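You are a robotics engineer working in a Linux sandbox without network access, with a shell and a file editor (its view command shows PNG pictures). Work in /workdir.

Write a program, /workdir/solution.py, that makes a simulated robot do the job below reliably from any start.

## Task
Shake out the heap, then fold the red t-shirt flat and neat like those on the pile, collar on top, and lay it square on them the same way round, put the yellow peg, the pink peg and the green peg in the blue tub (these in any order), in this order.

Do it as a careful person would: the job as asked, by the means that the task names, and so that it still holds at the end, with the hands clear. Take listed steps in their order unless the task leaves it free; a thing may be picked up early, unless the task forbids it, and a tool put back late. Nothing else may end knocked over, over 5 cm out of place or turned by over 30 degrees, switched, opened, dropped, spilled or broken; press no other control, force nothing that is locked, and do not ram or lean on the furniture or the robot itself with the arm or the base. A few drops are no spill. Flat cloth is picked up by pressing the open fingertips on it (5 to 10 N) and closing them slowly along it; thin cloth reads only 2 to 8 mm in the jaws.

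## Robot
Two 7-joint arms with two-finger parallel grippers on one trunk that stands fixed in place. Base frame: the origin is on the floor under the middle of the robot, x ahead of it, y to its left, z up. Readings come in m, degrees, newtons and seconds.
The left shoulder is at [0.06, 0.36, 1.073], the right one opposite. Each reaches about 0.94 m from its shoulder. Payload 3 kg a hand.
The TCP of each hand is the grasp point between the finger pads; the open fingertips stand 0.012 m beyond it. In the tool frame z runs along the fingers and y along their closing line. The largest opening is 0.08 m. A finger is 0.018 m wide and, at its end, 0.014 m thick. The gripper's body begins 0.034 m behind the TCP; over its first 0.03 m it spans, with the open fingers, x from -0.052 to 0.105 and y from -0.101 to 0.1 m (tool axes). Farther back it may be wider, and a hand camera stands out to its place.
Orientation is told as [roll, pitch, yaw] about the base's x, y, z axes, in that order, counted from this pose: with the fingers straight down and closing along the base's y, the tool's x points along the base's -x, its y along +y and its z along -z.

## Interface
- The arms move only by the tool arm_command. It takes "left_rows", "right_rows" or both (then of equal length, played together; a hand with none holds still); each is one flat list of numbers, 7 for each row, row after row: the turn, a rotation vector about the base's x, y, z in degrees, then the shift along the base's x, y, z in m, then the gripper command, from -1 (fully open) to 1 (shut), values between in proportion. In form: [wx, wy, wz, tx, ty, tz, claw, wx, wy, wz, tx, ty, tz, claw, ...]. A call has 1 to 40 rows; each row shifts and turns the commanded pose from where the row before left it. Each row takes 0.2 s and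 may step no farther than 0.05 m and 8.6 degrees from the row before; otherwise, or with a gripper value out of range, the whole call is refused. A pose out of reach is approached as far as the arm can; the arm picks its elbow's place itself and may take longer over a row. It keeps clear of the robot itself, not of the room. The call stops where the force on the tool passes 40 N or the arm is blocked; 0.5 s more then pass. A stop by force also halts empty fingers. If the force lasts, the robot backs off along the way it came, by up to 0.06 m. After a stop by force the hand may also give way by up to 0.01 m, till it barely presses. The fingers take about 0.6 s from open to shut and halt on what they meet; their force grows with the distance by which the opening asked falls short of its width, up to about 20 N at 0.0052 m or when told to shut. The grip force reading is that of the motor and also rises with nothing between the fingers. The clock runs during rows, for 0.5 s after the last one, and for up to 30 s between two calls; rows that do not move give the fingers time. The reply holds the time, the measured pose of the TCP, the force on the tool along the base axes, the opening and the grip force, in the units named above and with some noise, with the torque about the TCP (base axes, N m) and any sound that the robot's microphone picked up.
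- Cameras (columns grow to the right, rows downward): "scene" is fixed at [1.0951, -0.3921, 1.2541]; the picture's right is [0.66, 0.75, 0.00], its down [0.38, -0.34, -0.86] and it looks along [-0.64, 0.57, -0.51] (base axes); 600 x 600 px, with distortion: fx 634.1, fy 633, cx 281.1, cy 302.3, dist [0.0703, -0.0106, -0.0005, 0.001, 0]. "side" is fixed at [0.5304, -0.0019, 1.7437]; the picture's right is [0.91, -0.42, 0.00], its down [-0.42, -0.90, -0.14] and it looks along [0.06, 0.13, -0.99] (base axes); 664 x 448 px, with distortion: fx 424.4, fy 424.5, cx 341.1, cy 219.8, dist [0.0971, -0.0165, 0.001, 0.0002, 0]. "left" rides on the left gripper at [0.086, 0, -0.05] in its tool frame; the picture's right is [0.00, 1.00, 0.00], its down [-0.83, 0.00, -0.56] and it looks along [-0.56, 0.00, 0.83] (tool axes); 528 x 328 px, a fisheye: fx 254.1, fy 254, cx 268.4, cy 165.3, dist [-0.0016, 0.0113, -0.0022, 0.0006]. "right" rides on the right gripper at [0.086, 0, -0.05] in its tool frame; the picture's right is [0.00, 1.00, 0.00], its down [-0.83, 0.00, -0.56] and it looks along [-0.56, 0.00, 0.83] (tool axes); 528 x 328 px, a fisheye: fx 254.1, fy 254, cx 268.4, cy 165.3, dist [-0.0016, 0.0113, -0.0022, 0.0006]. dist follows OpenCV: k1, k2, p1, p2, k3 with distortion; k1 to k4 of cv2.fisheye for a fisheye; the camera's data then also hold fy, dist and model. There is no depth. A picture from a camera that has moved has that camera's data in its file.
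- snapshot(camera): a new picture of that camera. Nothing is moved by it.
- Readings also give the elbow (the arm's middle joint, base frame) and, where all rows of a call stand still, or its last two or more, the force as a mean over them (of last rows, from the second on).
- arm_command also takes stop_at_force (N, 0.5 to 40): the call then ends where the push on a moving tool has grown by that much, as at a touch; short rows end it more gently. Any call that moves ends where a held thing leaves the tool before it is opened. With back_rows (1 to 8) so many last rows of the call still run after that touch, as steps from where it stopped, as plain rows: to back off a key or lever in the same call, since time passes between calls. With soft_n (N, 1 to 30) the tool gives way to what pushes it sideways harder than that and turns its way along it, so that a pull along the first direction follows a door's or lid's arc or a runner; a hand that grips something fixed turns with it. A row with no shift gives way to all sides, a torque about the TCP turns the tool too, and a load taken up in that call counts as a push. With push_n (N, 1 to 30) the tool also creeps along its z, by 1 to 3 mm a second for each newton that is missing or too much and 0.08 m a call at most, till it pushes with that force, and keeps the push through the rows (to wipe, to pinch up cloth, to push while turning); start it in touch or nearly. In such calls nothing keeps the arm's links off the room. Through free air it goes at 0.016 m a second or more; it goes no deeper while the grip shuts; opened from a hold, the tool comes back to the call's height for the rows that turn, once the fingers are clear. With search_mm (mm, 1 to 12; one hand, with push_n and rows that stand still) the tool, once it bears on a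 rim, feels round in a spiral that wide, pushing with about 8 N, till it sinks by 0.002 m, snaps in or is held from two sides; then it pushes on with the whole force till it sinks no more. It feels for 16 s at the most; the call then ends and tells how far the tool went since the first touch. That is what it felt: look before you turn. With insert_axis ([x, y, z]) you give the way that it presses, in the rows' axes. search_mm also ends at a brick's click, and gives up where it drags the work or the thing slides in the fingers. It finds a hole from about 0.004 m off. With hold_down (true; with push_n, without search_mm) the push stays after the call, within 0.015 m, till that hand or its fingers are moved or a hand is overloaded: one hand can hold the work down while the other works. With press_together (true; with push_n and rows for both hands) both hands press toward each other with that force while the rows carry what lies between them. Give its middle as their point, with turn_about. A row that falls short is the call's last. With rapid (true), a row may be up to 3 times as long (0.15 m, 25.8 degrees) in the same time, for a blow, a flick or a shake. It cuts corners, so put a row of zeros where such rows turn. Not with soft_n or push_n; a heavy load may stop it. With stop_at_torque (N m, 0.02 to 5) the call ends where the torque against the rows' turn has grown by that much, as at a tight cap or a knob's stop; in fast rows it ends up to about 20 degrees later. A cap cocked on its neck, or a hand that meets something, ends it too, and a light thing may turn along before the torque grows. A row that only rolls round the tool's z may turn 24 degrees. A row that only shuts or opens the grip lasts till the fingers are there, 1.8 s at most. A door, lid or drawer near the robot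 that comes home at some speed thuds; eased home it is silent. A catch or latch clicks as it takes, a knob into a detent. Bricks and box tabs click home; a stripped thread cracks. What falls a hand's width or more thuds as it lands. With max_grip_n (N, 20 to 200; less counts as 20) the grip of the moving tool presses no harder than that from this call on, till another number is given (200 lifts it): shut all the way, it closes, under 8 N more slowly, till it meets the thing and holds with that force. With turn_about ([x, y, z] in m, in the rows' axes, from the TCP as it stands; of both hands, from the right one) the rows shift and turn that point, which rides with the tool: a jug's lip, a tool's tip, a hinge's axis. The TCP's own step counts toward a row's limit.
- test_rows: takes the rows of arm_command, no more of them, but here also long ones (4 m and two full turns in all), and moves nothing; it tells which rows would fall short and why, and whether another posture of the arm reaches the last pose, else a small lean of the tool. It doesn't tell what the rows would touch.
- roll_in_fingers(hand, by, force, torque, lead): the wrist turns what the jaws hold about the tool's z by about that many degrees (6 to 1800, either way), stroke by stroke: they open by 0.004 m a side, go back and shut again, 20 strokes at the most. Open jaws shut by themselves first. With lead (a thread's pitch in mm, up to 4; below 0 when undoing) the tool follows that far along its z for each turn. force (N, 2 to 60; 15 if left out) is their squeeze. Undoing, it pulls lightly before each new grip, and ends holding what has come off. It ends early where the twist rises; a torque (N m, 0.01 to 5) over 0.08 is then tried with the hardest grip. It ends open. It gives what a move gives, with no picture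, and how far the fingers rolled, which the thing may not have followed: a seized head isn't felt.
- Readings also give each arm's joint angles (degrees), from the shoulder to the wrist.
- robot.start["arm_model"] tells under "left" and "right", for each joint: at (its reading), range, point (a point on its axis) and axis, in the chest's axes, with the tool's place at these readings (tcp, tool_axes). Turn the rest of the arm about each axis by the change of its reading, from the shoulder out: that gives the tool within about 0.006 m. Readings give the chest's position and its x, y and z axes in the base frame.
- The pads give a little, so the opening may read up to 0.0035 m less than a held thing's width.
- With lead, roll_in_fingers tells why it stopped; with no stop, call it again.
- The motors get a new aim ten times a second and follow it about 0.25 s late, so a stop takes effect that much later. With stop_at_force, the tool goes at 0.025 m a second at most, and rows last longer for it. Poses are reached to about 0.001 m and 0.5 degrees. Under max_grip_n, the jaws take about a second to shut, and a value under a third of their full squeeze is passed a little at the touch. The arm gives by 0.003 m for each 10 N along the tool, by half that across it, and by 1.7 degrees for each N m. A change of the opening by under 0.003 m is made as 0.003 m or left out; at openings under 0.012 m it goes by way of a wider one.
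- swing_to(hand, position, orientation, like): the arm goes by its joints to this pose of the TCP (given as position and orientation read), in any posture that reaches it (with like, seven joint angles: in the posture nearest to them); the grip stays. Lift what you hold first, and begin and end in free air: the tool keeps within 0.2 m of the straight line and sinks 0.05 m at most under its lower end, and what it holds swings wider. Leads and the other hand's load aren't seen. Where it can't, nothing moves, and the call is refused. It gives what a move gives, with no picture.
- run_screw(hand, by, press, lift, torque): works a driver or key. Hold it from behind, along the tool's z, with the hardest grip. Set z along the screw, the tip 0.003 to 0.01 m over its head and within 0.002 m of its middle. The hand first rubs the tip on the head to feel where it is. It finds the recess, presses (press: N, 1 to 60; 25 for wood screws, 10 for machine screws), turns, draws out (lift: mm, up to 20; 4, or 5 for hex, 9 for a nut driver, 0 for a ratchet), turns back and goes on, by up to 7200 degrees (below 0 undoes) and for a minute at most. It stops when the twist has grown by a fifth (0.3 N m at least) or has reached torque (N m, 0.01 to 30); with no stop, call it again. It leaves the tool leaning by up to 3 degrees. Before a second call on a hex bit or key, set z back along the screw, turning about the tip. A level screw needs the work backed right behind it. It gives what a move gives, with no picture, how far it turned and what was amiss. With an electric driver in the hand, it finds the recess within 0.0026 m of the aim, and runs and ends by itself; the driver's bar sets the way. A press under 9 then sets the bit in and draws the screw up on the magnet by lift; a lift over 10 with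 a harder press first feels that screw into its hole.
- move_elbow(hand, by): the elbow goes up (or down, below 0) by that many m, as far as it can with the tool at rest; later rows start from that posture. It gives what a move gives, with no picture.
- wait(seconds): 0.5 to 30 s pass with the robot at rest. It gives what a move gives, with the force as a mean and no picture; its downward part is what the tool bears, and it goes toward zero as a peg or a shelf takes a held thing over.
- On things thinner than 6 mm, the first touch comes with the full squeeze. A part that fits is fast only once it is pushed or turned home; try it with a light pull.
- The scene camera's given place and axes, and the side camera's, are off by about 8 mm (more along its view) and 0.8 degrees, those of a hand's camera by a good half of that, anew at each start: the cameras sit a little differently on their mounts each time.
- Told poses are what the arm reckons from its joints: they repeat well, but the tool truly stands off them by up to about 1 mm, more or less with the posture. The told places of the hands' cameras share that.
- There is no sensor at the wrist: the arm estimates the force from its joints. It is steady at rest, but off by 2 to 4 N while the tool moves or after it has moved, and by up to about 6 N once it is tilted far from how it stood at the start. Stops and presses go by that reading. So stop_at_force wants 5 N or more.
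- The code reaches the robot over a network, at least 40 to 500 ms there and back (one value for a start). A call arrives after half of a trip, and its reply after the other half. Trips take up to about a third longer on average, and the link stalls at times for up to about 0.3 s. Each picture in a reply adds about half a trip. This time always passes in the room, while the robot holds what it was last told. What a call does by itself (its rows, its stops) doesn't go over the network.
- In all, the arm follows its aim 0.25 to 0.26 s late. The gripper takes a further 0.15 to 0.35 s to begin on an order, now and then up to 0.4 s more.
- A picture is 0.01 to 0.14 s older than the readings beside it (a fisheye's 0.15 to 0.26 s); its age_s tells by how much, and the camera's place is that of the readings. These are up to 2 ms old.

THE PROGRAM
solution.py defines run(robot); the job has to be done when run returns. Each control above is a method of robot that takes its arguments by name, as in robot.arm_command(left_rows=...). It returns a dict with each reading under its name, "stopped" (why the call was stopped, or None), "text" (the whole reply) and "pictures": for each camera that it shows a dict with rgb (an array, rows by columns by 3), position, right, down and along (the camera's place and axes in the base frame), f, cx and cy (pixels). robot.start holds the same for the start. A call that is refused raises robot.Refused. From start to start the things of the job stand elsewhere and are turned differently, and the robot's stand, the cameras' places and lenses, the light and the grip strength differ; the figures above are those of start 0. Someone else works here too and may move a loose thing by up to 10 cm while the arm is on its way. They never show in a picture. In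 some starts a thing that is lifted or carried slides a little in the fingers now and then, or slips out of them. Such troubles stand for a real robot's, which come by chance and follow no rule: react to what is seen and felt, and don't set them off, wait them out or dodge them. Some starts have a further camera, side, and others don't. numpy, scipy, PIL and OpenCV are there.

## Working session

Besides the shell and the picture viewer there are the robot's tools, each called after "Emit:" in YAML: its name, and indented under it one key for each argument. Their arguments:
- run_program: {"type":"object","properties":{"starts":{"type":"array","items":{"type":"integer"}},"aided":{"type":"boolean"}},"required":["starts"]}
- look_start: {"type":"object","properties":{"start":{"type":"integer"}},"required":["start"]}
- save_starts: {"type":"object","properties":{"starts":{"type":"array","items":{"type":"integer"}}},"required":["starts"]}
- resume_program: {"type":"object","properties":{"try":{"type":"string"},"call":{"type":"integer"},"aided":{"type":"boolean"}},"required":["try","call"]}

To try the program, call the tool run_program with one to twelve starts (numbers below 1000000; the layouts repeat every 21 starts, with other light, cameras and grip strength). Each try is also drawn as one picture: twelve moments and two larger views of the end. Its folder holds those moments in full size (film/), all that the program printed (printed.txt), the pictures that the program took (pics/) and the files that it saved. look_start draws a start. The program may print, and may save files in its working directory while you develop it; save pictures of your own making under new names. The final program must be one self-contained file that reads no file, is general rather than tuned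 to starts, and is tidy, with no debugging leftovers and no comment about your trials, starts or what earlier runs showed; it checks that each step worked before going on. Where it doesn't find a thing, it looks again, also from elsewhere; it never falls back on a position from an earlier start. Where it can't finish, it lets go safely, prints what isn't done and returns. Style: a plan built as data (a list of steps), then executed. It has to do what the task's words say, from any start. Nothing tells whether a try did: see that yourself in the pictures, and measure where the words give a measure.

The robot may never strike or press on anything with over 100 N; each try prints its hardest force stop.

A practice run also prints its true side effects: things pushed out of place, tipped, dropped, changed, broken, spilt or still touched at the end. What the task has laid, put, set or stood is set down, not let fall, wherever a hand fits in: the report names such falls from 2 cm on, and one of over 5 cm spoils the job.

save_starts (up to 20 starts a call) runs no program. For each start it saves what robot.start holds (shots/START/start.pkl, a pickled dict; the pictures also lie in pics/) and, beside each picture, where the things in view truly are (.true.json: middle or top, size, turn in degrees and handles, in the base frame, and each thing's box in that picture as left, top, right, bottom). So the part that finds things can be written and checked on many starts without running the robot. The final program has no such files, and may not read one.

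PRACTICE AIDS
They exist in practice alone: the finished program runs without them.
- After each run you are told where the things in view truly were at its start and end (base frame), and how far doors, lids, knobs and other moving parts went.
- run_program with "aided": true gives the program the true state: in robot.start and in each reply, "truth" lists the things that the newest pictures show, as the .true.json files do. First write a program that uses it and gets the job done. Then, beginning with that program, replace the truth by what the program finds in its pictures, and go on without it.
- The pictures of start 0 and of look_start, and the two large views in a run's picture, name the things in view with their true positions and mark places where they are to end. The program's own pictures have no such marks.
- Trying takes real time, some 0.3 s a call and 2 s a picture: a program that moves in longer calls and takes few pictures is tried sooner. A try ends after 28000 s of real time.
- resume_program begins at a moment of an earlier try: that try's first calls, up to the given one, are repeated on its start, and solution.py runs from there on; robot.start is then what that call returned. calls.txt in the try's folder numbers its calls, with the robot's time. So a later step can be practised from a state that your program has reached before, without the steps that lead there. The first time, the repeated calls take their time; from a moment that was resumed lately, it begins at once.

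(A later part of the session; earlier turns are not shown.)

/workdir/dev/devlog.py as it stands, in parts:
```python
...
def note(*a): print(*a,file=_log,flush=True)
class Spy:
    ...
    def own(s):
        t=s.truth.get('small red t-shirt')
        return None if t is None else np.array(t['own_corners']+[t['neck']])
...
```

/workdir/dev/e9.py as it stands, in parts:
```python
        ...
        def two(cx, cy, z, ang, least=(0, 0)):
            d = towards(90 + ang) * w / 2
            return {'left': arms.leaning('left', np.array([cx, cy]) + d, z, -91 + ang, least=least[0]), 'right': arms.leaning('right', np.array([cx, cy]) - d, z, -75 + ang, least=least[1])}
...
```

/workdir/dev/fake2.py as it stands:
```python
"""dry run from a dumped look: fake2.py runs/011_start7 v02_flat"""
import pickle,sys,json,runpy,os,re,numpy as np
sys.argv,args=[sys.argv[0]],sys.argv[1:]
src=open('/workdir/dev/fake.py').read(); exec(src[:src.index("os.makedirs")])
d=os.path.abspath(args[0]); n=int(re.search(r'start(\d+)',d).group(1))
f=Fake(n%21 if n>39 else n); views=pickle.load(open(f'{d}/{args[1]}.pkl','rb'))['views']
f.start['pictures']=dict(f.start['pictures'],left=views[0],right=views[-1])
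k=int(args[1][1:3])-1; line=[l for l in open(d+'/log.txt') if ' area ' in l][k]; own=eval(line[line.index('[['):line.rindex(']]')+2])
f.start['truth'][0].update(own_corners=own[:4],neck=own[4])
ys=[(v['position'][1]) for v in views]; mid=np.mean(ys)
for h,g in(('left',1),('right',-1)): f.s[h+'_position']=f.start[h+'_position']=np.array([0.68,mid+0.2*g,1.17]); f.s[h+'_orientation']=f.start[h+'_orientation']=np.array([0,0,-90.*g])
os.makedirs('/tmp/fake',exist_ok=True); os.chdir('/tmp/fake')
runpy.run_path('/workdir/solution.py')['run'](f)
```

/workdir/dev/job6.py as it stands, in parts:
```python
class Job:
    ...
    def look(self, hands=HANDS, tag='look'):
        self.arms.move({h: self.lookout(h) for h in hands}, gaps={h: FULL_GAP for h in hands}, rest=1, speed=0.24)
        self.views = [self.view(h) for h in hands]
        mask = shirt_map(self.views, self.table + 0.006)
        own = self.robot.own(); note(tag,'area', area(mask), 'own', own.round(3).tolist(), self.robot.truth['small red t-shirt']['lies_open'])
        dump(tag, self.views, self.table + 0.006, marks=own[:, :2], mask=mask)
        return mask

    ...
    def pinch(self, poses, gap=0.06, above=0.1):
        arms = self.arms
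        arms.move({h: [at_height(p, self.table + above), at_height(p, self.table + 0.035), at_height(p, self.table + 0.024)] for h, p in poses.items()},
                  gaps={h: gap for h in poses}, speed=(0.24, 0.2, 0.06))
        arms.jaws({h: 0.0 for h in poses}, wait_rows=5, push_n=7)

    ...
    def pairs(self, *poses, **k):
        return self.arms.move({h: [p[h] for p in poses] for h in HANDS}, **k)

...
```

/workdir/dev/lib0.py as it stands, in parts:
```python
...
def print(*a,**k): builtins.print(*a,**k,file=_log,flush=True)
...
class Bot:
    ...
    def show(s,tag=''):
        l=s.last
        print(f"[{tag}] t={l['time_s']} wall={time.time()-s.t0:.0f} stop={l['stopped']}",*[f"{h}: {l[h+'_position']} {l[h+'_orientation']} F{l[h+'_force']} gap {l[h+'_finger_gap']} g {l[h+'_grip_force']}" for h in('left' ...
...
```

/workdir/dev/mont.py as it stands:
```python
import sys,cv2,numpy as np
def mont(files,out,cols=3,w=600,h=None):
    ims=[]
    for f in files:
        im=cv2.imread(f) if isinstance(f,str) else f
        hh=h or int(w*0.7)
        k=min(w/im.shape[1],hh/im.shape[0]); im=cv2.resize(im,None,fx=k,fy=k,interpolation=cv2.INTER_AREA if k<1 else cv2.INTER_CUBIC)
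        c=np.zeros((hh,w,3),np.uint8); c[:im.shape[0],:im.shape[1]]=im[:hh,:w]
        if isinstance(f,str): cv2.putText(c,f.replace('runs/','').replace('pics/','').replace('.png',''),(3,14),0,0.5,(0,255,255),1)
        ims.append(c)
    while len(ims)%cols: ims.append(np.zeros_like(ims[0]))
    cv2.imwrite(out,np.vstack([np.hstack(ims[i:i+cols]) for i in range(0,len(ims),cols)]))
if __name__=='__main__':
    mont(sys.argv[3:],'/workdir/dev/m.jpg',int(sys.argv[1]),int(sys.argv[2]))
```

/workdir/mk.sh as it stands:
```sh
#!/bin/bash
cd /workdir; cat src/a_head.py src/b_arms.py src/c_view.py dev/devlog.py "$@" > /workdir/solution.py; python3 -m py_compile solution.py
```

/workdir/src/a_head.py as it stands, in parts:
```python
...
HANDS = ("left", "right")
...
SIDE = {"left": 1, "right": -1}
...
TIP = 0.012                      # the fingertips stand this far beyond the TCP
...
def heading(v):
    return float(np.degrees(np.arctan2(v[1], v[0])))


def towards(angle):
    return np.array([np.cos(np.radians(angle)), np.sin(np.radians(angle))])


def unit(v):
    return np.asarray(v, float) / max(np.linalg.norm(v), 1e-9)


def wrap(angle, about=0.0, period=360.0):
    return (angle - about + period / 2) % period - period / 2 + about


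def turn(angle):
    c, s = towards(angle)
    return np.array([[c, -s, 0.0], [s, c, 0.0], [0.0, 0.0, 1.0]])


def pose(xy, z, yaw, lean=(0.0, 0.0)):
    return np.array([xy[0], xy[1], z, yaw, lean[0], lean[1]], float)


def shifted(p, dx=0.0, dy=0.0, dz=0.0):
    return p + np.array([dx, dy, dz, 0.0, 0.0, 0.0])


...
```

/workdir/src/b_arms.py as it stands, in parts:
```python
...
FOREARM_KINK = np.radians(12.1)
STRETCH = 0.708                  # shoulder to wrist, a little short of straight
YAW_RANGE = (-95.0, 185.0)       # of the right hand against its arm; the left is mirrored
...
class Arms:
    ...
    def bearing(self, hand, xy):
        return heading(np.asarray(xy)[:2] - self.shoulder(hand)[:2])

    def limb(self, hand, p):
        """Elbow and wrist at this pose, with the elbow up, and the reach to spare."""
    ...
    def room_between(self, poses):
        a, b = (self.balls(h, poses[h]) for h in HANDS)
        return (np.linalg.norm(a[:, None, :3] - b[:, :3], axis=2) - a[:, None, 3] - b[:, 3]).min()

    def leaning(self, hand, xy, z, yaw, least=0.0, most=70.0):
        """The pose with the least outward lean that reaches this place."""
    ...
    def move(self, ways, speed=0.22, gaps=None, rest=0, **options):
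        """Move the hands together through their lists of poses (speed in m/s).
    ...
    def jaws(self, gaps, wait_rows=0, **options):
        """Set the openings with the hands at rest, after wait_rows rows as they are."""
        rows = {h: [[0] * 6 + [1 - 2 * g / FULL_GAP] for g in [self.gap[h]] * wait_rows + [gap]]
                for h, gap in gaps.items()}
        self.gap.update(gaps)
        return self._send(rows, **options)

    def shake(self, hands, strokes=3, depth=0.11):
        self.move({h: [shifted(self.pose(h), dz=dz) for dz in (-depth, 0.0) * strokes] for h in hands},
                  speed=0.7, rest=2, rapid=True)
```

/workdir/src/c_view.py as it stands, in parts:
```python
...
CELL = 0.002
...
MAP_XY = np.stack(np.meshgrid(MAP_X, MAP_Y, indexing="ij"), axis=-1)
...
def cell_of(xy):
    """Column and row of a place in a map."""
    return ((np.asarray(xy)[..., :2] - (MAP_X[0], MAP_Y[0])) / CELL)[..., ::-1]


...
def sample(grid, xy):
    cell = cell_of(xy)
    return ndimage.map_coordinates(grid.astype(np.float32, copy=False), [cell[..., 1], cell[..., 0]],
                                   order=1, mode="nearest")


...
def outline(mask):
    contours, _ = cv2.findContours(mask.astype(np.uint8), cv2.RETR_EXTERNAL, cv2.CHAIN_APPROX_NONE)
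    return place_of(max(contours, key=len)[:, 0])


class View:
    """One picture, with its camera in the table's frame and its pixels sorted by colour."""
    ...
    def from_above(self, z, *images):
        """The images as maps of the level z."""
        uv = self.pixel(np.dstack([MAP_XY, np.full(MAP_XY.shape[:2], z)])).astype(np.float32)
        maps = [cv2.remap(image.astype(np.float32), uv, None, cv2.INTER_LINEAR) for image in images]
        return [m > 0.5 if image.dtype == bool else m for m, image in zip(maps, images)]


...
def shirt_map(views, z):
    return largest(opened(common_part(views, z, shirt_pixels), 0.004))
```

View /workdir/dev/m.jpg

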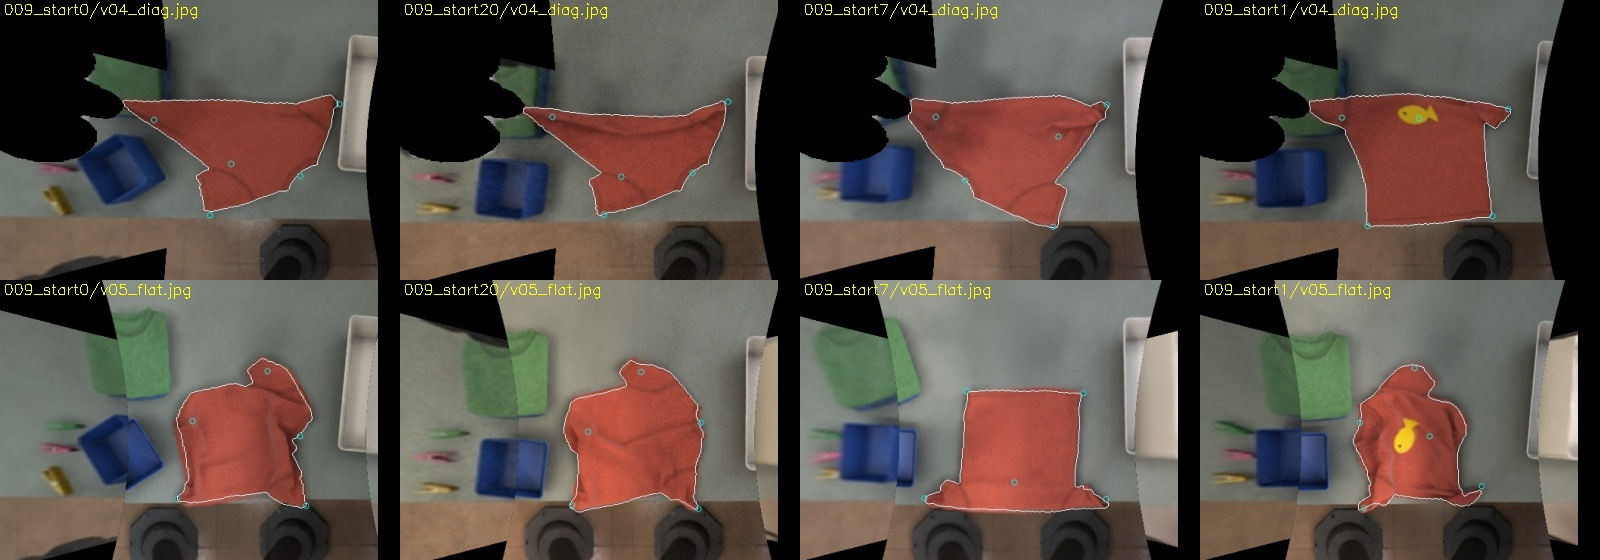

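```bash
cd /workdir && cat > dev/e10.py <<'E'

def natural(j, x, h, ys, yaws, least=0):
    return {k: j.arms.leaning(k, (x, ys[k]), j.table + h, yaws[k], least=least if h < 0.3 else 12) for k in HANDS}

def taut(j, extra=0.08):
    arms = j.arms
    arms.move({h: shifted(arms.pose(h), dy=SIDE[h] * extra / 2) for h in HANDS}, speed=0.025, stop_at_force=5)
    return arms.pose('left')[1] - arms.pose('right')[1] - 0.012

def lay_under(j, crease, way, length, ys, yaws, drop):
    """way: +1 the last motion is away from the robot"""
    pts = [(0.18, drop + 0.04), (0.16, drop), (0.0, length + 0.015), (-0.03, length + 0.01), (0.01, length - 0.005), (0.5 * length - 0.01, 0.5 * length + 0.02), (length - 0.03, 0.045), (length - 0.01, 0.03)]
    j.pairs(*[natural(j, crease + way * d, h, ys, yaws) for d, h in pts], speed=[0.2] + [0.12] * 7)
    j.arms.jaws({h: 0.04 for h in HANDS})
    j.arms.move({h: shifted(j.arms.pose(h), dz=0.1) for h in HANDS}, speed=0.15)

def run(robot):
    robot = Spy(robot); j = Job(robot); arms = j.arms; T = 0.74
    try:
        j.mid = -0.03
        b = arms.bearing('right', (0.9, -0.175))
        P = {'right': pose((0.9, -0.172), T + TIP, b + 178, towards(b) * 30), 'left': pose((0.57, -0.168), T + TIP, 0)}
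        note(arms.room_between(P), [arms.limb(h, P[h])[2] for h in HANDS])
        arms.move({'left': pose((0.52, 0.05), 1.05, -30), 'right': pose((0.75, -0.25), 1.0, 150, (10, 0))})
        j.pinch(P, gap=0.04)
        w = 0.31; yaws = {'left': -90, 'right': 100}
        up = {h: shifted(arms.pose(h), dz=0.12, dy=0.03, dx=-0.02) for h in HANDS}
        half = {'left': arms.leaning('left', (0.57, 0.04), 1.12, -45, least=12), 'right': arms.leaning('right', (0.79, -0.18), 1.12, 145, least=15)}
        ys = {h: j.mid + SIDE[h] * w / 2 for h in HANDS}
        j.pairs(up, half, natural(j, 0.64, 0.52, ys, yaws))
        w = taut(j); ys = {h: j.mid + SIDE[h] * w / 2 for h in HANDS}
        j.pairs(natural(j, 0.64, 0.52, ys, yaws)); arms.shake(HANDS, strokes=2, depth=0.07); note('hang', w, robot.own().tolist())
        lay_under(j, 0.80, -1, 0.23, ys, yaws, 0.38)
        mask = j.look(tag='fold1')
    except Trouble as e:
        note('TROUBLE', e); print(e)
E
./mk.sh dev/job6.py dev/e10.py; python3 dev/fake2.py runs/011_start7 v02_flat; cut -c1-160 /tmp/fake/log.txt|head -5; sed -i 's/^def mont(files/def mont(files/' dev/mont.py; cat > dev/show.sh <<'E'
#!/bin/bash
# show.sh RUN cols width [film frames...]
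cd /workdir; rm -f dev/m.jpg; r=$1; c=$2; w=$3; shift 3; f=$(ls runs/$r*/v*.jpg 2>/dev/null)
for k in "$@"; do f="$f $(ls runs/$r*/film/$k*)"; done
python3 dev/mont.py $c $w $f; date
E
chmod +x dev/show.sh
```

```text
-0.04898190137084128 [np.float64(0.05193243117622348), np.float64(0.00205752744561849)]
  #1 t=2.5 w=0  L[0.52 0.05 1.05][  0   0 -30]F[0. 0. 0.] 80.0mm 0.1N R[ 0.75 -0.25  1.  ][ -5   9 150]F[0. 0. 0.] 80.0mm 0.1N  
  #2 t=5.4 w=0  L[ 0.57  -0.168  0.764][0 0 0]F[0. 0. 0.] 40.0mm 0.1N R[ 0.9   -0.172  0.764][  -1   30 -170]F[0. 0. 0.] 40.0mm 0.1N  
  #3 t=7.3 w=0 {'push_n': 7} L[ 0.57  -0.168  0.764][0 0 0]F[0. 0. 0.] 3.0mm 0.1N R[ 0.9   -0.172  0.764][  -1   30 -170]F[0. 0. 0.] 3.0mm 0.1N  
  #4 t=11.6 w=0  L[0.64  0.125 1.26 ][ 11  -4 -90]F[0. 0. 0.] 3.0mm 0.1N R[ 0.64  -0.185  1.26 ][-12  -1 100]F[0. 0. 0.] 3.0mm 0.1N  
```

Emit:
resume_program:
  try: "011_start7"
  call: 58
  aided: true

```text
start 7: the program ran to its end; ended at 176 s after 2 calls; force stops 0; side effects: none; picture: runs/015_start7/film.png
truly, at the start (base frame, m): small red t-shirt middle [0.77, -0.037, 0.775], its own corners (two of the hem, then the upper outer ends) [[0.777, 0.007, 0.741], [0.797, -0.043, 0.742], [0.779, -0.153, 0.741], [0.712, 0.003, 0.741]], the middle of its top edge [0.769, -0.066, 0.797], 18% lying open; yellow peg middle [0.584, 0.42, 0.749], turned -93.0 degrees; peg tub top [0.641, 0.296, 0.744], turned -94.0 degrees; pink peg middle [0.63, 0.442, 0.749], turned -83.0 degrees; green peg middle [0.684, 0.449, 0.749], turned -96.0 degrees; blue tub middle [0.641, 0.296, 0.765], turned -94.0 degrees
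truly, at the end (base frame, m): small red t-shirt middle [0.713, -0.027, 0.746], its own corners (two of the hem, then the upper outer ends) [[0.923, 0.13, 0.742], [0.926, -0.187, 0.742], [0.63, -0.184, 0.741], [0.641, 0.118, 0.741]], the middle of its top edge [0.523, -0.019, 0.742], 87% lying open; yellow peg middle [0.584, 0.42, 0.749], turned -93.0 degrees; peg tub top [0.641, 0.296, 0.744], turned -94.0 degrees; pink peg middle [0.63, 0.442, 0.749], turned -83.0 degrees; green peg middle [0.684, 0.449, 0.749], turned -96.0 degrees; washing basket middle [0.797, -0.43, 0.785], turned 1.0 degrees
the right hand fell short of [  0.9    -0.172   0.764 190.42   29.298   6.453] at [  0.88   -0.182   0.86  185.186  26.428   5.467]
```

```bash
cd /workdir; dev/show.sh 015 3 500 05 06 07 08 09; cat runs/015*/log.txt | cut -c1-220 | tail -42
```

```text
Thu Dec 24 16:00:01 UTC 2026
-0.04898190137084128 [np.float64(0.05193243117622348), np.float64(0.00205752744561849)]
  #1 t=173.3 w=4  L[0.519 0.049 1.049][  0   0 -30]F[ 0.4 -0.7  2.7] 80.0mm 0.1N R[ 0.75  -0.251  1.   ][ -5   9 150]F[ 0.3  2.  -1.4] 80.0mm 0.0N  
  #2 t=175.9 w=7  L[ 0.561 -0.131  0.876][ 0  0 -5]F[ 0.1 -0.1  1.2] 40.0mm 0.1N R[ 0.88  -0.182  0.86 ][  -3   27 -176]F[ 0.5  0.5 -1.7] 40.0mm 0.0N  
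TROUBLE the right hand fell short of [  0.9    -0.172   0.764 190.42   29.298   6.453] at [  0.88   -0.182   0.86  185.186  26.428   5.467]
```

View /workdir/dev/m.jpg

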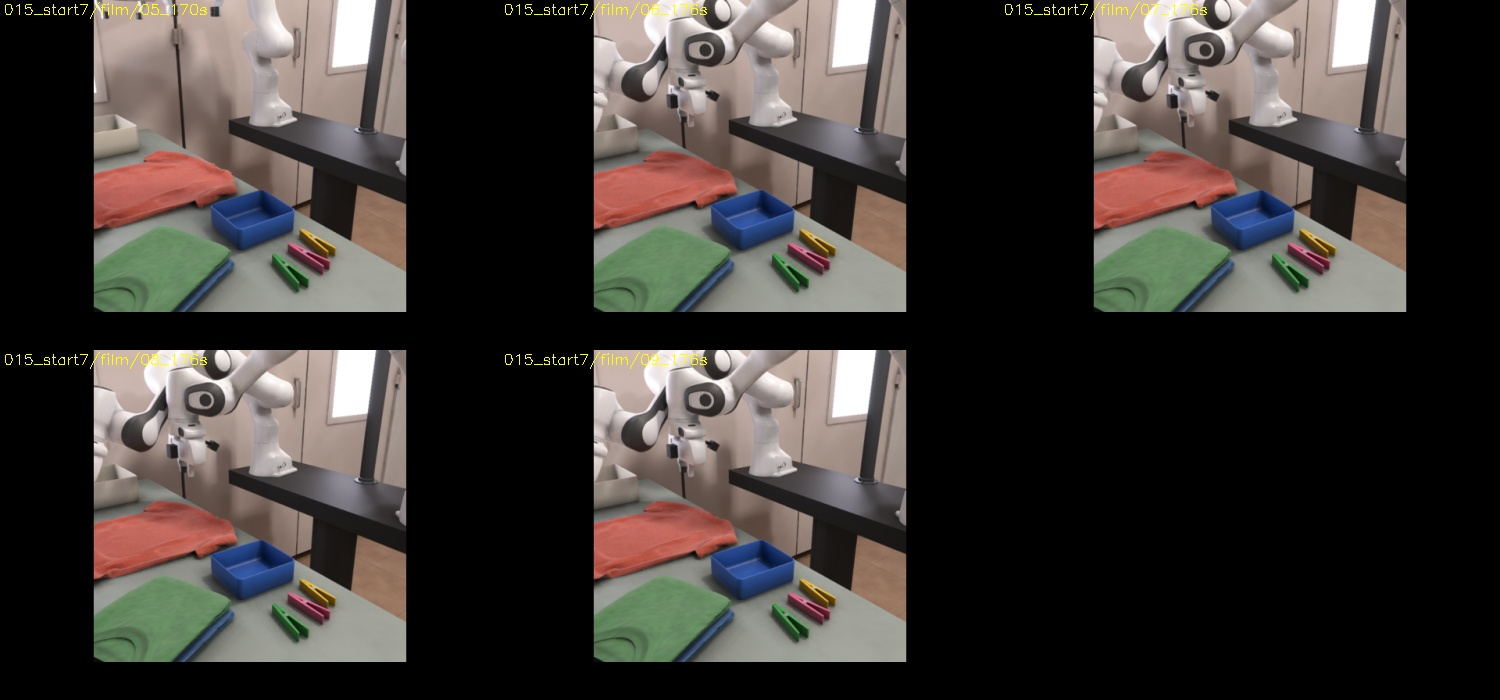

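```bash
cd /workdir
python3 - <<'E'
import cv2,numpy as np
ims=[cv2.resize(cv2.imread(f'/workdir/runs/009_start{n}/v04_diag.jpg')[100:320,130:450],None,fx=2.3,fy=2.3,interpolation=cv2.INTER_CUBIC) for n in (20,0,7,19)]
cv2.imwrite('/workdir/dev/m.jpg',np.vstack([np.hstack(ims[:2]),np.hstack(ims[2:])]))
E
grep -n -B5 -A1 "diag area" runs/009_start20/log.txt | cut -c1-220
```

```text
30-stretched 0.47140000000000004 [[0.622, 0.165, 1.194], [0.635, -0.039, 0.996], [0.637, -0.343, 1.18], [0.598, 0.009, 0.921], [0.613, -0.23, 1.022]]
31-  #26 t=79.3 w=591  L[0.79  0.118 0.851][  0   0 -90]F[0.  0.7 0.6] 5.3mm 19.9N R[ 0.79  -0.293  0.851][ 0  0 90]F[-1.   0.6 -0.1] 4.2mm 20.5N  
32-  #27 t=80.9 w=608  R[ 0.79  -0.293  0.85 ][ 0  0 90]F[-0.5 -0.1  0.4] 60.5mm 0.1N  
33-  #28 t=82.5 w=622  R[ 0.789 -0.323  0.951][ 0  0 90]F[-0.6 -0.3  0.6] 60.5mm 0.1N  
34-  #29 t=84.8 w=638  R[ 0.68  -0.287  1.169][ 0  0 90]F[-0.4  0.3  0.1] 80.0mm 0.0N  
35:diag area 0.08516 own [[0.79, 0.136, 0.846], [0.633, -0.045, 0.742], [0.831, -0.328, 0.748], [0.533, 0.0, 0.749], [0.643, -0.233, 0.742]] 0.54
36-take right [  0.548  -0.002   0.752 -23.464   0.     -0.   ] -23.463774137039877
```

View /workdir/dev/m.jpg

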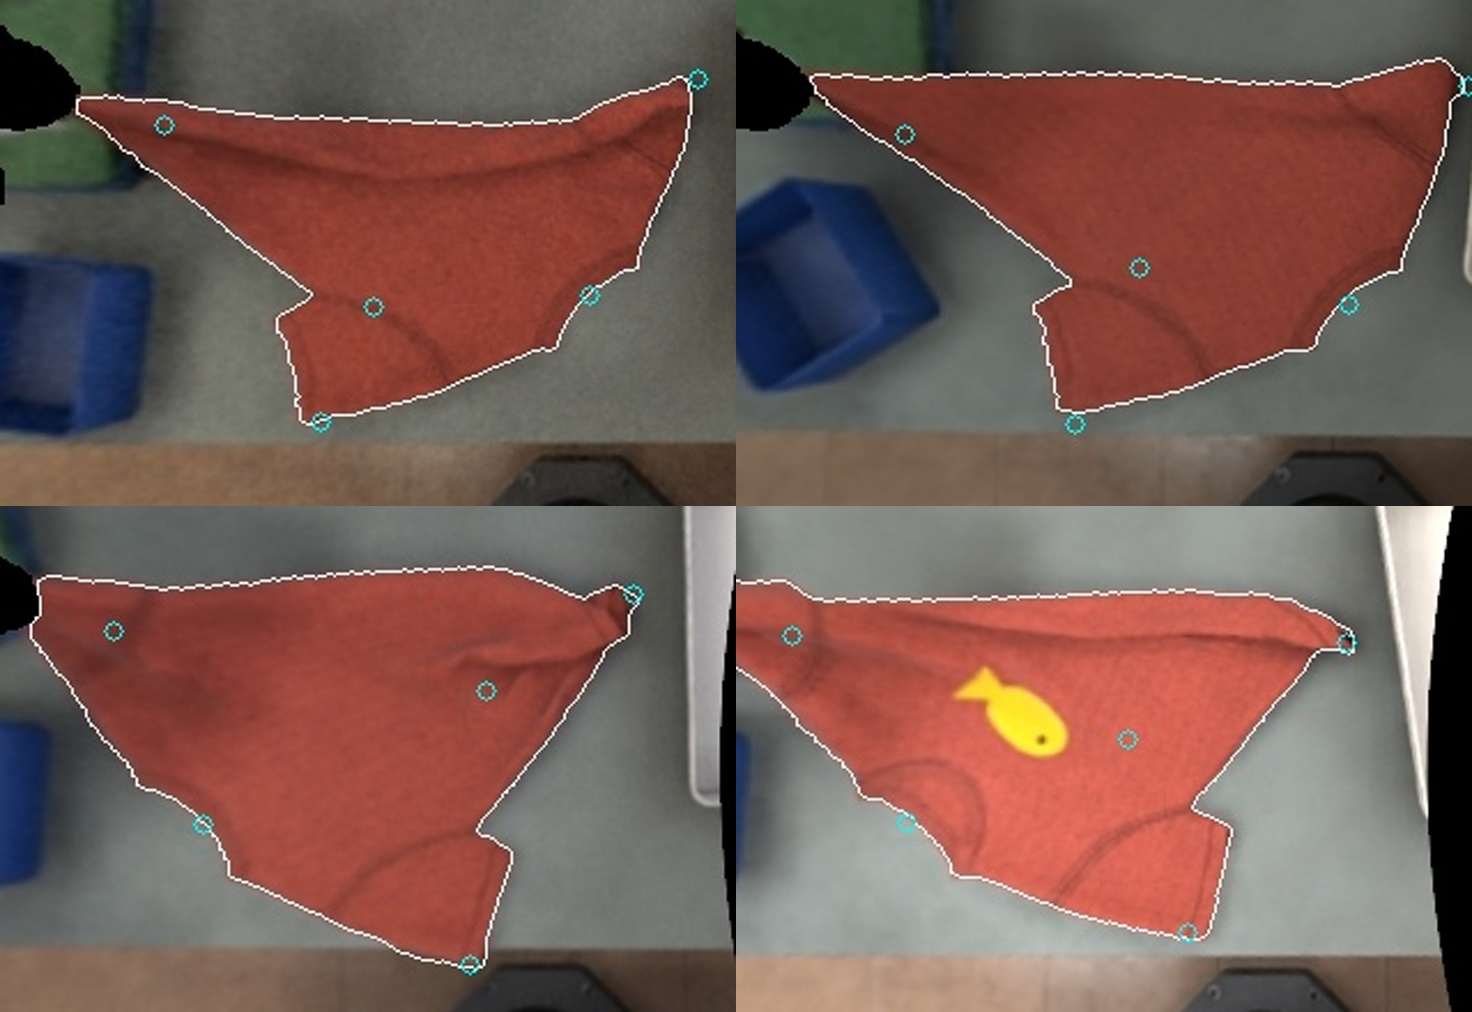

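```bash
cd /workdir; cat > src/d_pattern.py <<'E'

# ------------------------------------------------------------ shirt's pattern

LENGTH, HALF_WIDTH = 0.42, 0.156
# The corners of one half of the flat shirt: (down from the collar, out from the middle).
CORNERS = {"neck": (0.0, 0.05), "shoulder": (0.043, 0.145), "cuff": (0.111, 0.251), "cuff end": (0.189, 0.203),
           "armpit": (0.184, 0.163), "hem": (LENGTH, HALF_WIDTH)}


def pattern_outline(step=0.012):
    """Points round the flat shirt, and the outward normal at each."""
    half = np.array([(0.016, 0.025), *CORNERS.values()])
    corners = np.vstack([half, half[::-1] * (1, -1)])
    points, normals = [], []
    for a, b in zip(corners, np.roll(corners, -1, axis=0)):
        count = max(2, int(round(np.linalg.norm(b - a) / step)))
        points += [a + (b - a) * (k + 0.5) / count for k in range(count)]
        normals += [unit((a[1] - b[1], b[0] - a[0]))] * count
    return np.array(points), np.array(normals)


PATTERN, PATTERN_NORMALS = pattern_outline()


def signed_distance(mask):
    inside, outside = (cv2.distanceTransform(m.astype(np.uint8), cv2.DIST_L2, 5) for m in (mask, ~mask))
    return (outside - inside) * CELL


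class Lie:
    """The flat pattern laid over a map of the cloth so that most of their outlines agree."""

    def __init__(self, mask):
        self.distance = signed_distance(mask)
        self.pose = max((self._refine(start) for start in self._guesses(mask)), key=lambda p: self._agreement(p).sum())
        self.agrees = self._agreement(self.pose) > 0.5
        self.down = self.pose[2]

    @staticmethod
    def _guesses(mask, count=6, bin_size=0.012):
        """The poses for which most pairs of outline points vote."""
        edge = outline(mask)[::2]
        along = np.roll(edge, -2, axis=0) - np.roll(edge, 2, axis=0)
        facing = np.degrees(np.arctan2(along[:, 1], along[:, 0]))
        facing += 90 if sample(mask, edge + 0.005 * towards(facing + 90).T).mean() < 0.5 else -90
        own = np.degrees(np.arctan2(PATTERN_NORMALS[:, 1], PATTERN_NORMALS[:, 0]))
        found = []
        for angle in range(0, 360, 4):
            i, k = np.nonzero(np.abs(wrap(facing[:, None] - own - angle)) < 14)
            origins = edge[i] - PATTERN[k] @ turn(angle)[:2, :2].T
            cells = np.round(origins / (bin_size / 2)).astype(int)
            low = cells.min(axis=0)
            votes = np.zeros(np.ptp(cells, axis=0) + 1, np.float32)
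            np.add.at(votes, tuple((cells - low).T), 1)
            votes = cv2.blur(votes, (3, 3))
            best = np.array(np.unravel_index(votes.argmax(), votes.shape))
            found.append((votes.max(), *(best + low) * bin_size / 2, angle))
        guesses = []
        for _, x, y, angle in sorted(found, reverse=True):
            if all(abs(wrap(angle - g[2])) > 10 for g in guesses):
                guesses.append(np.array([x, y, angle]))
        return guesses[:count]

    def _agreement(self, pose_, tolerance=0.008):
        rotation = turn(pose_[2])[:2, :2]
        points, normals = pose_[:2] + PATTERN @ rotation.T, PATTERN_NORMALS @ rotation.T
        inner, outer = (sample(self.distance, points + s * 0.005 * normals) for s in (-1, 1))
        return np.exp(-((inner + outer) / 2 / tolerance) ** 2) * np.clip((outer - inner) / 0.008, 0, 1)

    def _refine(self, start):
        steps = np.vstack([np.zeros(3), np.diag([0.008, 0.008, 3.0])])
        return optimize.minimize(lambda p: -self._agreement(p).sum(), start, method="Nelder-Mead",
                                 options={"initial_simplex": start + steps, "maxfev": 120}).x

    def place(self, down, out):
        return self.pose[:2] + turn(self.pose[2])[:2, :2] @ (down, out)

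    def corner(self, name, side):
        return self.place(CORNERS[name][0], CORNERS[name][1] * side)

    def shows(self, name, side, within=0.06):
        """The share of the outline round this corner that lies as in the pattern."""
        near = np.linalg.norm(PATTERN - np.multiply(CORNERS[name], (1, side)), axis=1) < within
        return self.agrees[near].mean()
E
sed -i 's#src/c_view.py#src/c_view.py src/d_pattern.py#' mk.sh
cat > dev/lib.py <<'E'
import pickle,glob,re,os,time
for _f in sorted(glob.glob('/workdir/src/[a-e]_*.py')): exec(compile(open(_f).read(),_f,'exec'))
np.set_printoptions(precision=3,suppress=True,linewidth=200)
def load(f,frame=0):
    d=pickle.load(open(f,'rb')); vs=[]
    for p,c in zip(d['views'],d['clear']):
        v=View(p,d.get('frame',frame)); v.clear=np.unpackbits(c)[:v.clear.size].reshape(v.clear.shape)>0; vs.append(v)
    return vs,d['z']
def own_of(f):
    k=int(os.path.basename(f)[1:3])-1; line=[l for l in open(os.path.dirname(f)+'/log.txt') if ' area ' in l][k]
    return np.array(eval(line[line.index('[['):line.rindex(']]')+2]))
def top(views,z):
    acc=np.zeros((*MAP_XY.shape[:2],3)); W=np.zeros(MAP_XY.shape[:2])+1e-9
    for v in views:
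        rgb,c=v.from_above(z,v.picture['rgb'],v.clear); w=c/(np.linalg.norm(MAP_XY-v.position[:2],axis=2)**2+0.05)**6
        acc+=rgb*w[...,None]; W+=w
    return np.ascontiguousarray((acc/W[...,None]).astype(np.uint8)[...,::-1])
def sheet(ims,cols,out='/workdir/dev/m.jpg'):
    while len(ims)%cols: ims.append(np.zeros_like(ims[0]))
    cv2.imwrite(out,np.vstack([np.hstack(ims[i:i+cols]) for i in range(0,len(ims),cols)]))
E
cat > dev/t_fit.py <<'E'
exec(open('/workdir/dev/lib.py').read())
import sys
ims=[]
for f in sys.argv[1:]:
    vs,z=load(f); m=shirt_map(vs,z); t=time.time(); L=Lie(m); t=time.time()-t; im=top(vs,z)
    for p,a in zip(PATTERN,L.agrees): cv2.circle(im,tuple(int(x) for x in cell_of(L.place(*p)).round()),1,(255,255,255) if a else (0,0,0),-1)
    im=np.ascontiguousarray(im[60:360,220:600][::-1,::-1]); cv2.putText(im,f[5:-4]+' %d'%L.agrees.sum(),(3,14),0,0.45,(0,255,255),1); ims.append(im)
    print(f,'%.2fs'%t,L.pose,L.agrees.sum(),len(PATTERN),[(n,[round(float(L.shows(n,s)),1) for s in(1,-1)]) for n in('shoulder','cuff','hem')])
sheet(ims,4)
E
python3 dev/t_fit.py runs/009_start{0,1,3,7,15,19,20}/v04*.pkl runs/009_start{0,7,20}/v05*.pkl runs/01[01]*/v02*.pkl
```

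```text
runs/009_start0/v04_diag.pkl 0.18s [ 0.631 -0.26  43.703] 57 134 [('shoulder', [1.0, 1.0]), ('cuff', [1.0, 0.1]), ('hem', [0.1, 0.0])]
runs/009_start1/v04_diag.pkl 0.19s [  0.928  -0.036 184.538] 52 134 [('shoulder', [0.0, 0.2]), ('cuff', [0.2, 0.2]), ('hem', [0.5, 0.6])]
runs/009_start3/v04_diag.pkl 0.17s [  0.976  -0.067 176.942] 50 134 [('shoulder', [0.0, 0.0]), ('cuff', [0.0, 0.0]), ('hem', [1.0, 0.7])]
runs/009_start7/v04_diag.pkl 0.17s [  0.603   0.112 316.885] 46 134 [('shoulder', [0.0, 0.6]), ('cuff', [0.0, 0.5]), ('hem', [0.0, 0.4])]
runs/009_start15/v04_diag.pkl 0.18s [  0.622   0.19  319.856] 46 134 [('shoulder', [0.0, 1.0]), ('cuff', [0.0, 1.0]), ('hem', [0.0, 0.0])]
runs/009_start19/v04_diag.pkl 0.17s [  0.609   0.129 317.89 ] 56 134 [('shoulder', [0.0, 1.0]), ('cuff', [0.0, 1.0]), ('hem', [0.0, 0.1])]
runs/009_start20/v04_diag.pkl 0.17s [ 0.63  -0.24  45.376] 55 134 [('shoulder', [1.0, 1.0]), ('cuff', [1.0, 0.0]), ('hem', [0.0, 0.0])]
runs/009_start0/v05_flat.pkl 0.16s [  0.744  -0.356 101.324] 37 134 [('shoulder', [0.0, 0.0]), ('cuff', [0.1, 0.0]), ('hem', [0.5, 0.0])]
runs/009_start7/v05_flat.pkl 0.18s [ 0.634 -0.31  87.307] 59 134 [('shoulder', [0.1, 0.0]), ('cuff', [0.0, 0.0]), ('hem', [0.5, 0.7])]
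runs/009_start20/v05_flat.pkl 0.25s [ 0.572 -0.2   40.672] 40 134 [('shoulder', [1.0, 0.1]), ('cuff', [0.6, 0.0]), ('hem', [0.0, 0.0])]
runs/010_start19/v02_flat.pkl 0.24s [  0.918  -0.02  180.842] 43 134 [('shoulder', [0.0, 0.0]), ('cuff', [0.0, 0.0]), ('hem', [0.3, 1.0])]
runs/011_start7/v02_flat.pkl 0.17s [ 0.504 -0.023 -1.199] 64 134 [('shoulder', [0.8, 0.6]), ('cuff', [0.0, 0.0]), ('hem', [0.7, 0.9])]
```

View /workdir/dev/m.jpg

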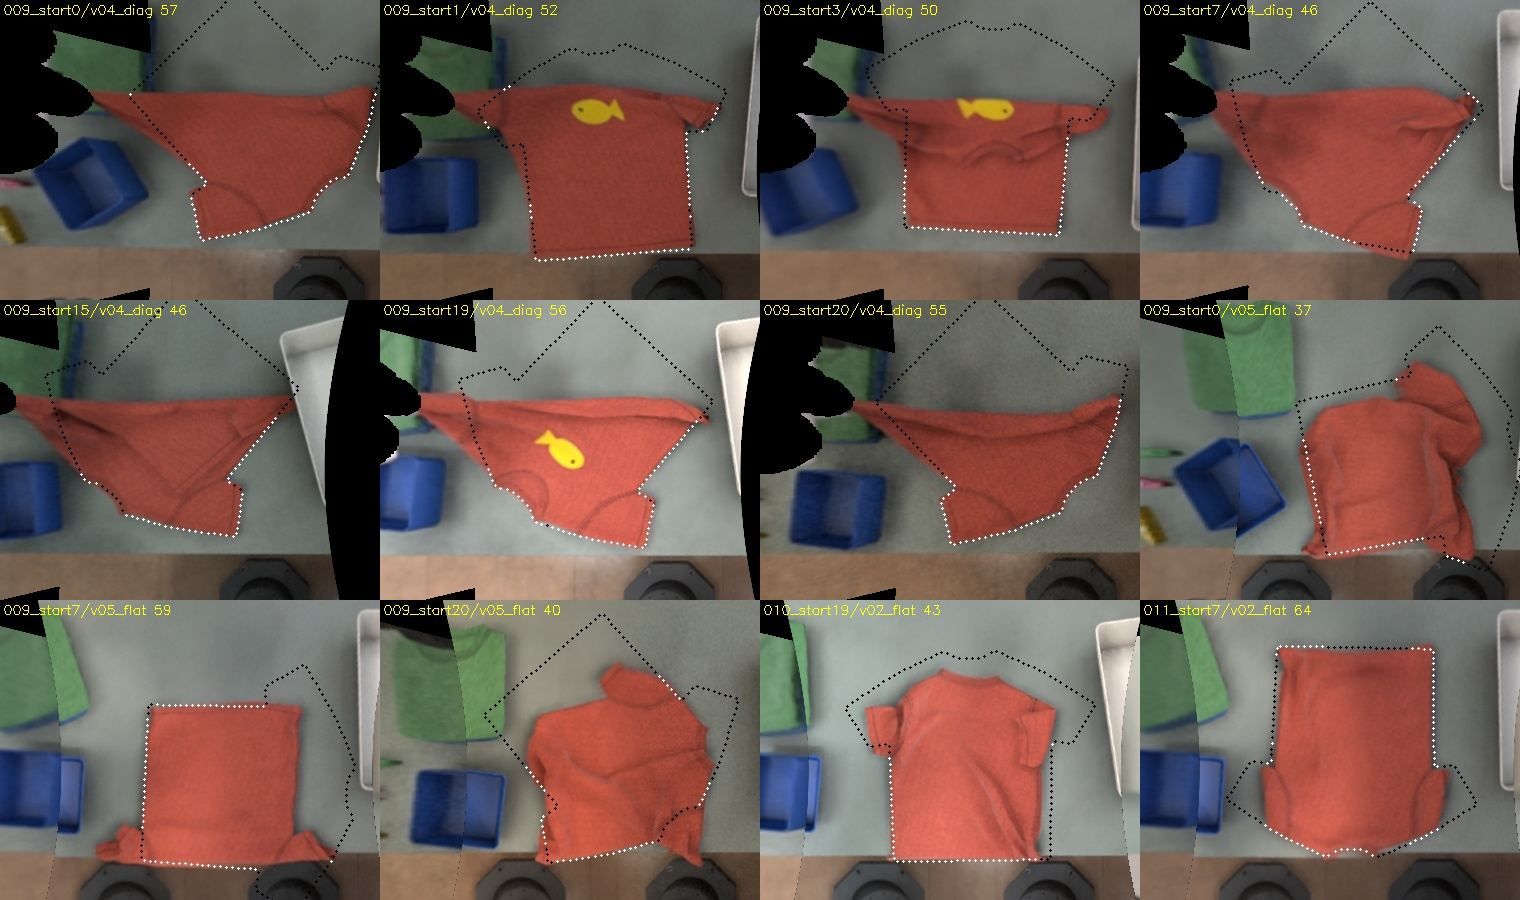

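```bash
cd /workdir && python3 - <<'E'
s=open('dev/e10.py').read()
open('dev/two.py','w').write(s[:s.index('def run(robot)')])
E
cat > dev/e11.py <<'E'

def run(robot):
    robot = Spy(robot); j = Job(robot); arms = j.arms; T = 0.74
    try:
        j.mid = -0.01
        arms.jaws({'left': 0.06})
        arms.move({'left': shifted(arms.pose('left'), dy=0.03, dz=0.1)})
        mask = j.look(['left'], 'diag'); L = Lie(mask)
        s = max((1, -1), key=lambda s: L.shows('cuff', s))
        xy = L.place(0.056, 0.138 * s)
        yaw = wrap(L.down + 15 * s, -90, 180); note(L.pose, s, xy, yaw)
        p = pose(xy, T + TIP, yaw)
        j.pinch({'left': p}, gap=0.04)
        hem = arms.pose('right')
        yaws = {'left': wrap(yaw + (-90 - L.down), -90), 'right': 90}; note(yaws)
        w = 0.30; ys = {h: j.mid + SIDE[h] * w / 2 for h in HANDS}
        j.pairs({h: shifted(arms.pose(h), dz=0.08) for h in HANDS}, natural(j, 0.64, 0.52, ys, yaws))
        w = taut(j, 0.12); ys = {h: j.mid + SIDE[h] * w / 2 for h in HANDS}
        j.pairs(natural(j, 0.64, 0.52, ys, yaws)); arms.shake(HANDS, strokes=2, depth=0.09); note('hang', w, robot.own().tolist())
        j.pairs(*[natural(j, x, h, ys, yaws) for x, h in ((0.91, 0.45), (0.91, 0.38), (0.78, 0.25), (0.62, 0.08), (0.57, 0.03))], speed=0.16)
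        arms.jaws({h: 0.04 for h in HANDS})
        arms.move({h: shifted(arms.pose(h), dz=0.1) for h in HANDS}, speed=0.15)
        mask = j.look(tag='sideways'); L = Lie(mask); note(L.pose)
        s = max((1, -1), key=lambda s: L.place(0.2, s)[0])
        ends = sorted([L.place(0.036, 0.095 * s), L.place(0.405, 0.095 * s)], key=lambda p: -p[1])
        axis = heading(ends[0] - ends[1])
        j.pinch({'left': arms.leaning('left', ends[0], T + TIP, axis - 180), 'right': arms.leaning('right', ends[1], T + TIP, axis)}, gap=0.045)
        yaws = {'left': -90, 'right': 90}; w = 0.35; ys = {h: j.mid + SIDE[h] * w / 2 for h in HANDS}
        j.pairs(natural(j, 0.74, 0.14, ys, yaws), natural(j, 0.66, 0.46, ys, yaws))
        w = taut(j, 0.08); ys = {h: j.mid + SIDE[h] * w / 2 for h in HANDS}
        j.pairs(natural(j, 0.66, 0.46, ys, yaws)); arms.shake(HANDS, strokes=2, depth=0.07); note('hang', w, robot.own().tolist())
        lay_under(j, 0.59, 1, 0.18, ys, yaws, 0.34)
        mask = j.look(tag='strip')
    except Trouble as e:
        note('TROUBLE', e); print(e)
E
./mk.sh dev/job6.py dev/two.py dev/e11.py; python3 dev/fake2.py runs/009_start19 v04_diag; cut -c1-160 /tmp/fake/log.txt|head -12
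```

```text
  #1 t=0.9 w=0  L[ 0.68  -0.097  1.17 ][  0   0 -90]F[0. 0. 0.] 60.0mm 0.1N  
  #2 t=2.2 w=0  L[ 0.68  -0.067  1.27 ][  0   0 -90]F[0. 0. 0.] 60.0mm 0.1N  
  #3 t=4.3 w=0  L[0.68 0.19 1.17][  0   0 -90]F[0. 0. 0.] 80.0mm 0.1N  
diag area 0.105372 own [[0.781, -0.251, 0.742], [0.697, -0.062, 0.741], [0.786, 0.231, 0.851], [0.528, -0.113, 0.748], [0.625, 0.13, 0.742]] 0.2
[  0.609   0.129 317.89 ] -1 [ 0.558 -0.011] -57.109923637008706
  #5 t=7.4 w=0  L[ 0.558 -0.011  0.764][  0   0 -57]F[0. 0. 0.] 40.0mm 0.1N  
  #6 t=9.3 w=0 {'push_n': 7} L[ 0.558 -0.011  0.764][  0   0 -57]F[0. 0. 0.] 3.0mm 0.1N  
{'left': np.float64(-105.0), 'right': 90}
  #7 t=12.6 w=0  L[0.64 0.14 1.26][  12   -1 -105]F[0. 0. 0.] 3.0mm 0.1N R[ 0.64 -0.16  1.26][-11  -4  90]F[0. 0. 0.] 80.0mm 0.1N  
  #8 t=15.7 w=0 {'stop_at_force': 5} L[0.64 0.2  1.26][  12   -1 -105]F[0. 0. 0.] 3.0mm 0.1N R[ 0.64 -0.22  1.26][-11  -4  90]F[0. 0. 0.] 80.0mm 0.1N  
  #9 t=16.6 w=0  L[0.64  0.194 1.26 ][  12    0 -105]F[0. 0. 0.] 3.0mm 0.1N R[ 0.64  -0.214  1.26 ][-12  -3  90]F[0. 0. 0.] 80.0mm 0.1N  
  #10 t=18.5 w=0 {'rapid': True} L[0.64  0.194 1.26 ][  12    0 -105]F[0. 0. 0.] 3.0mm 0.1N R[ 0.64  -0.214  1.26 ][-12  -3  90]F[0. 0. 0.] 80.0mm 0.1N  
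```

Emit:
resume_program:
  try: "009_start19"
  call: 26
  aided: true

```text
start 19: the program ran to its end; ended at 149 s after 28 calls; force stops 1, the hardest at 40 N; side effects: none; picture: runs/016_start19/film.png
truly, at the start (base frame, m): small red t-shirt middle [0.767, -0.01, 0.772], its own corners (two of the hem, then the upper outer ends) [[0.846, -0.005, 0.741], [0.774, -0.014, 0.741], [0.718, 0.089, 0.741], [0.822, -0.086, 0.741]], the middle of its top edge [0.683, 0.013, 0.745], 20% lying open; yellow peg middle [0.58, 0.504, 0.749], turned -101.0 degrees; peg tub top [0.645, 0.342, 0.744], turned -96.0 degrees; pink peg middle [0.63, 0.505, 0.749], turned -95.0 degrees; green peg middle [0.687, 0.482, 0.749], turned -74.0 degrees; blue tub middle [0.645, 0.342, 0.765], turned -96.0 degrees
truly, at the end (base frame, m): small red t-shirt middle [0.687, 0.011, 0.748], its own corners (two of the hem, then the upper outer ends) [[0.672, -0.203, 0.741], [0.741, -0.216, 0.741], [0.645, 0.113, 0.748], [0.726, 0.117, 0.741]], the middle of its top edge [0.698, 0.206, 0.742], 53% lying open; yellow peg middle [0.58, 0.504, 0.749], turned -101.0 degrees; peg tub top [0.645, 0.342, 0.744], turned -96.0 degrees; pink peg middle [0.63, 0.505, 0.749], turned -95.0 degrees; green peg middle [0.687, 0.482, 0.749], turned -74.0 degrees; blue tub middle [0.645, 0.342, 0.765], turned -96.0 degrees
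```

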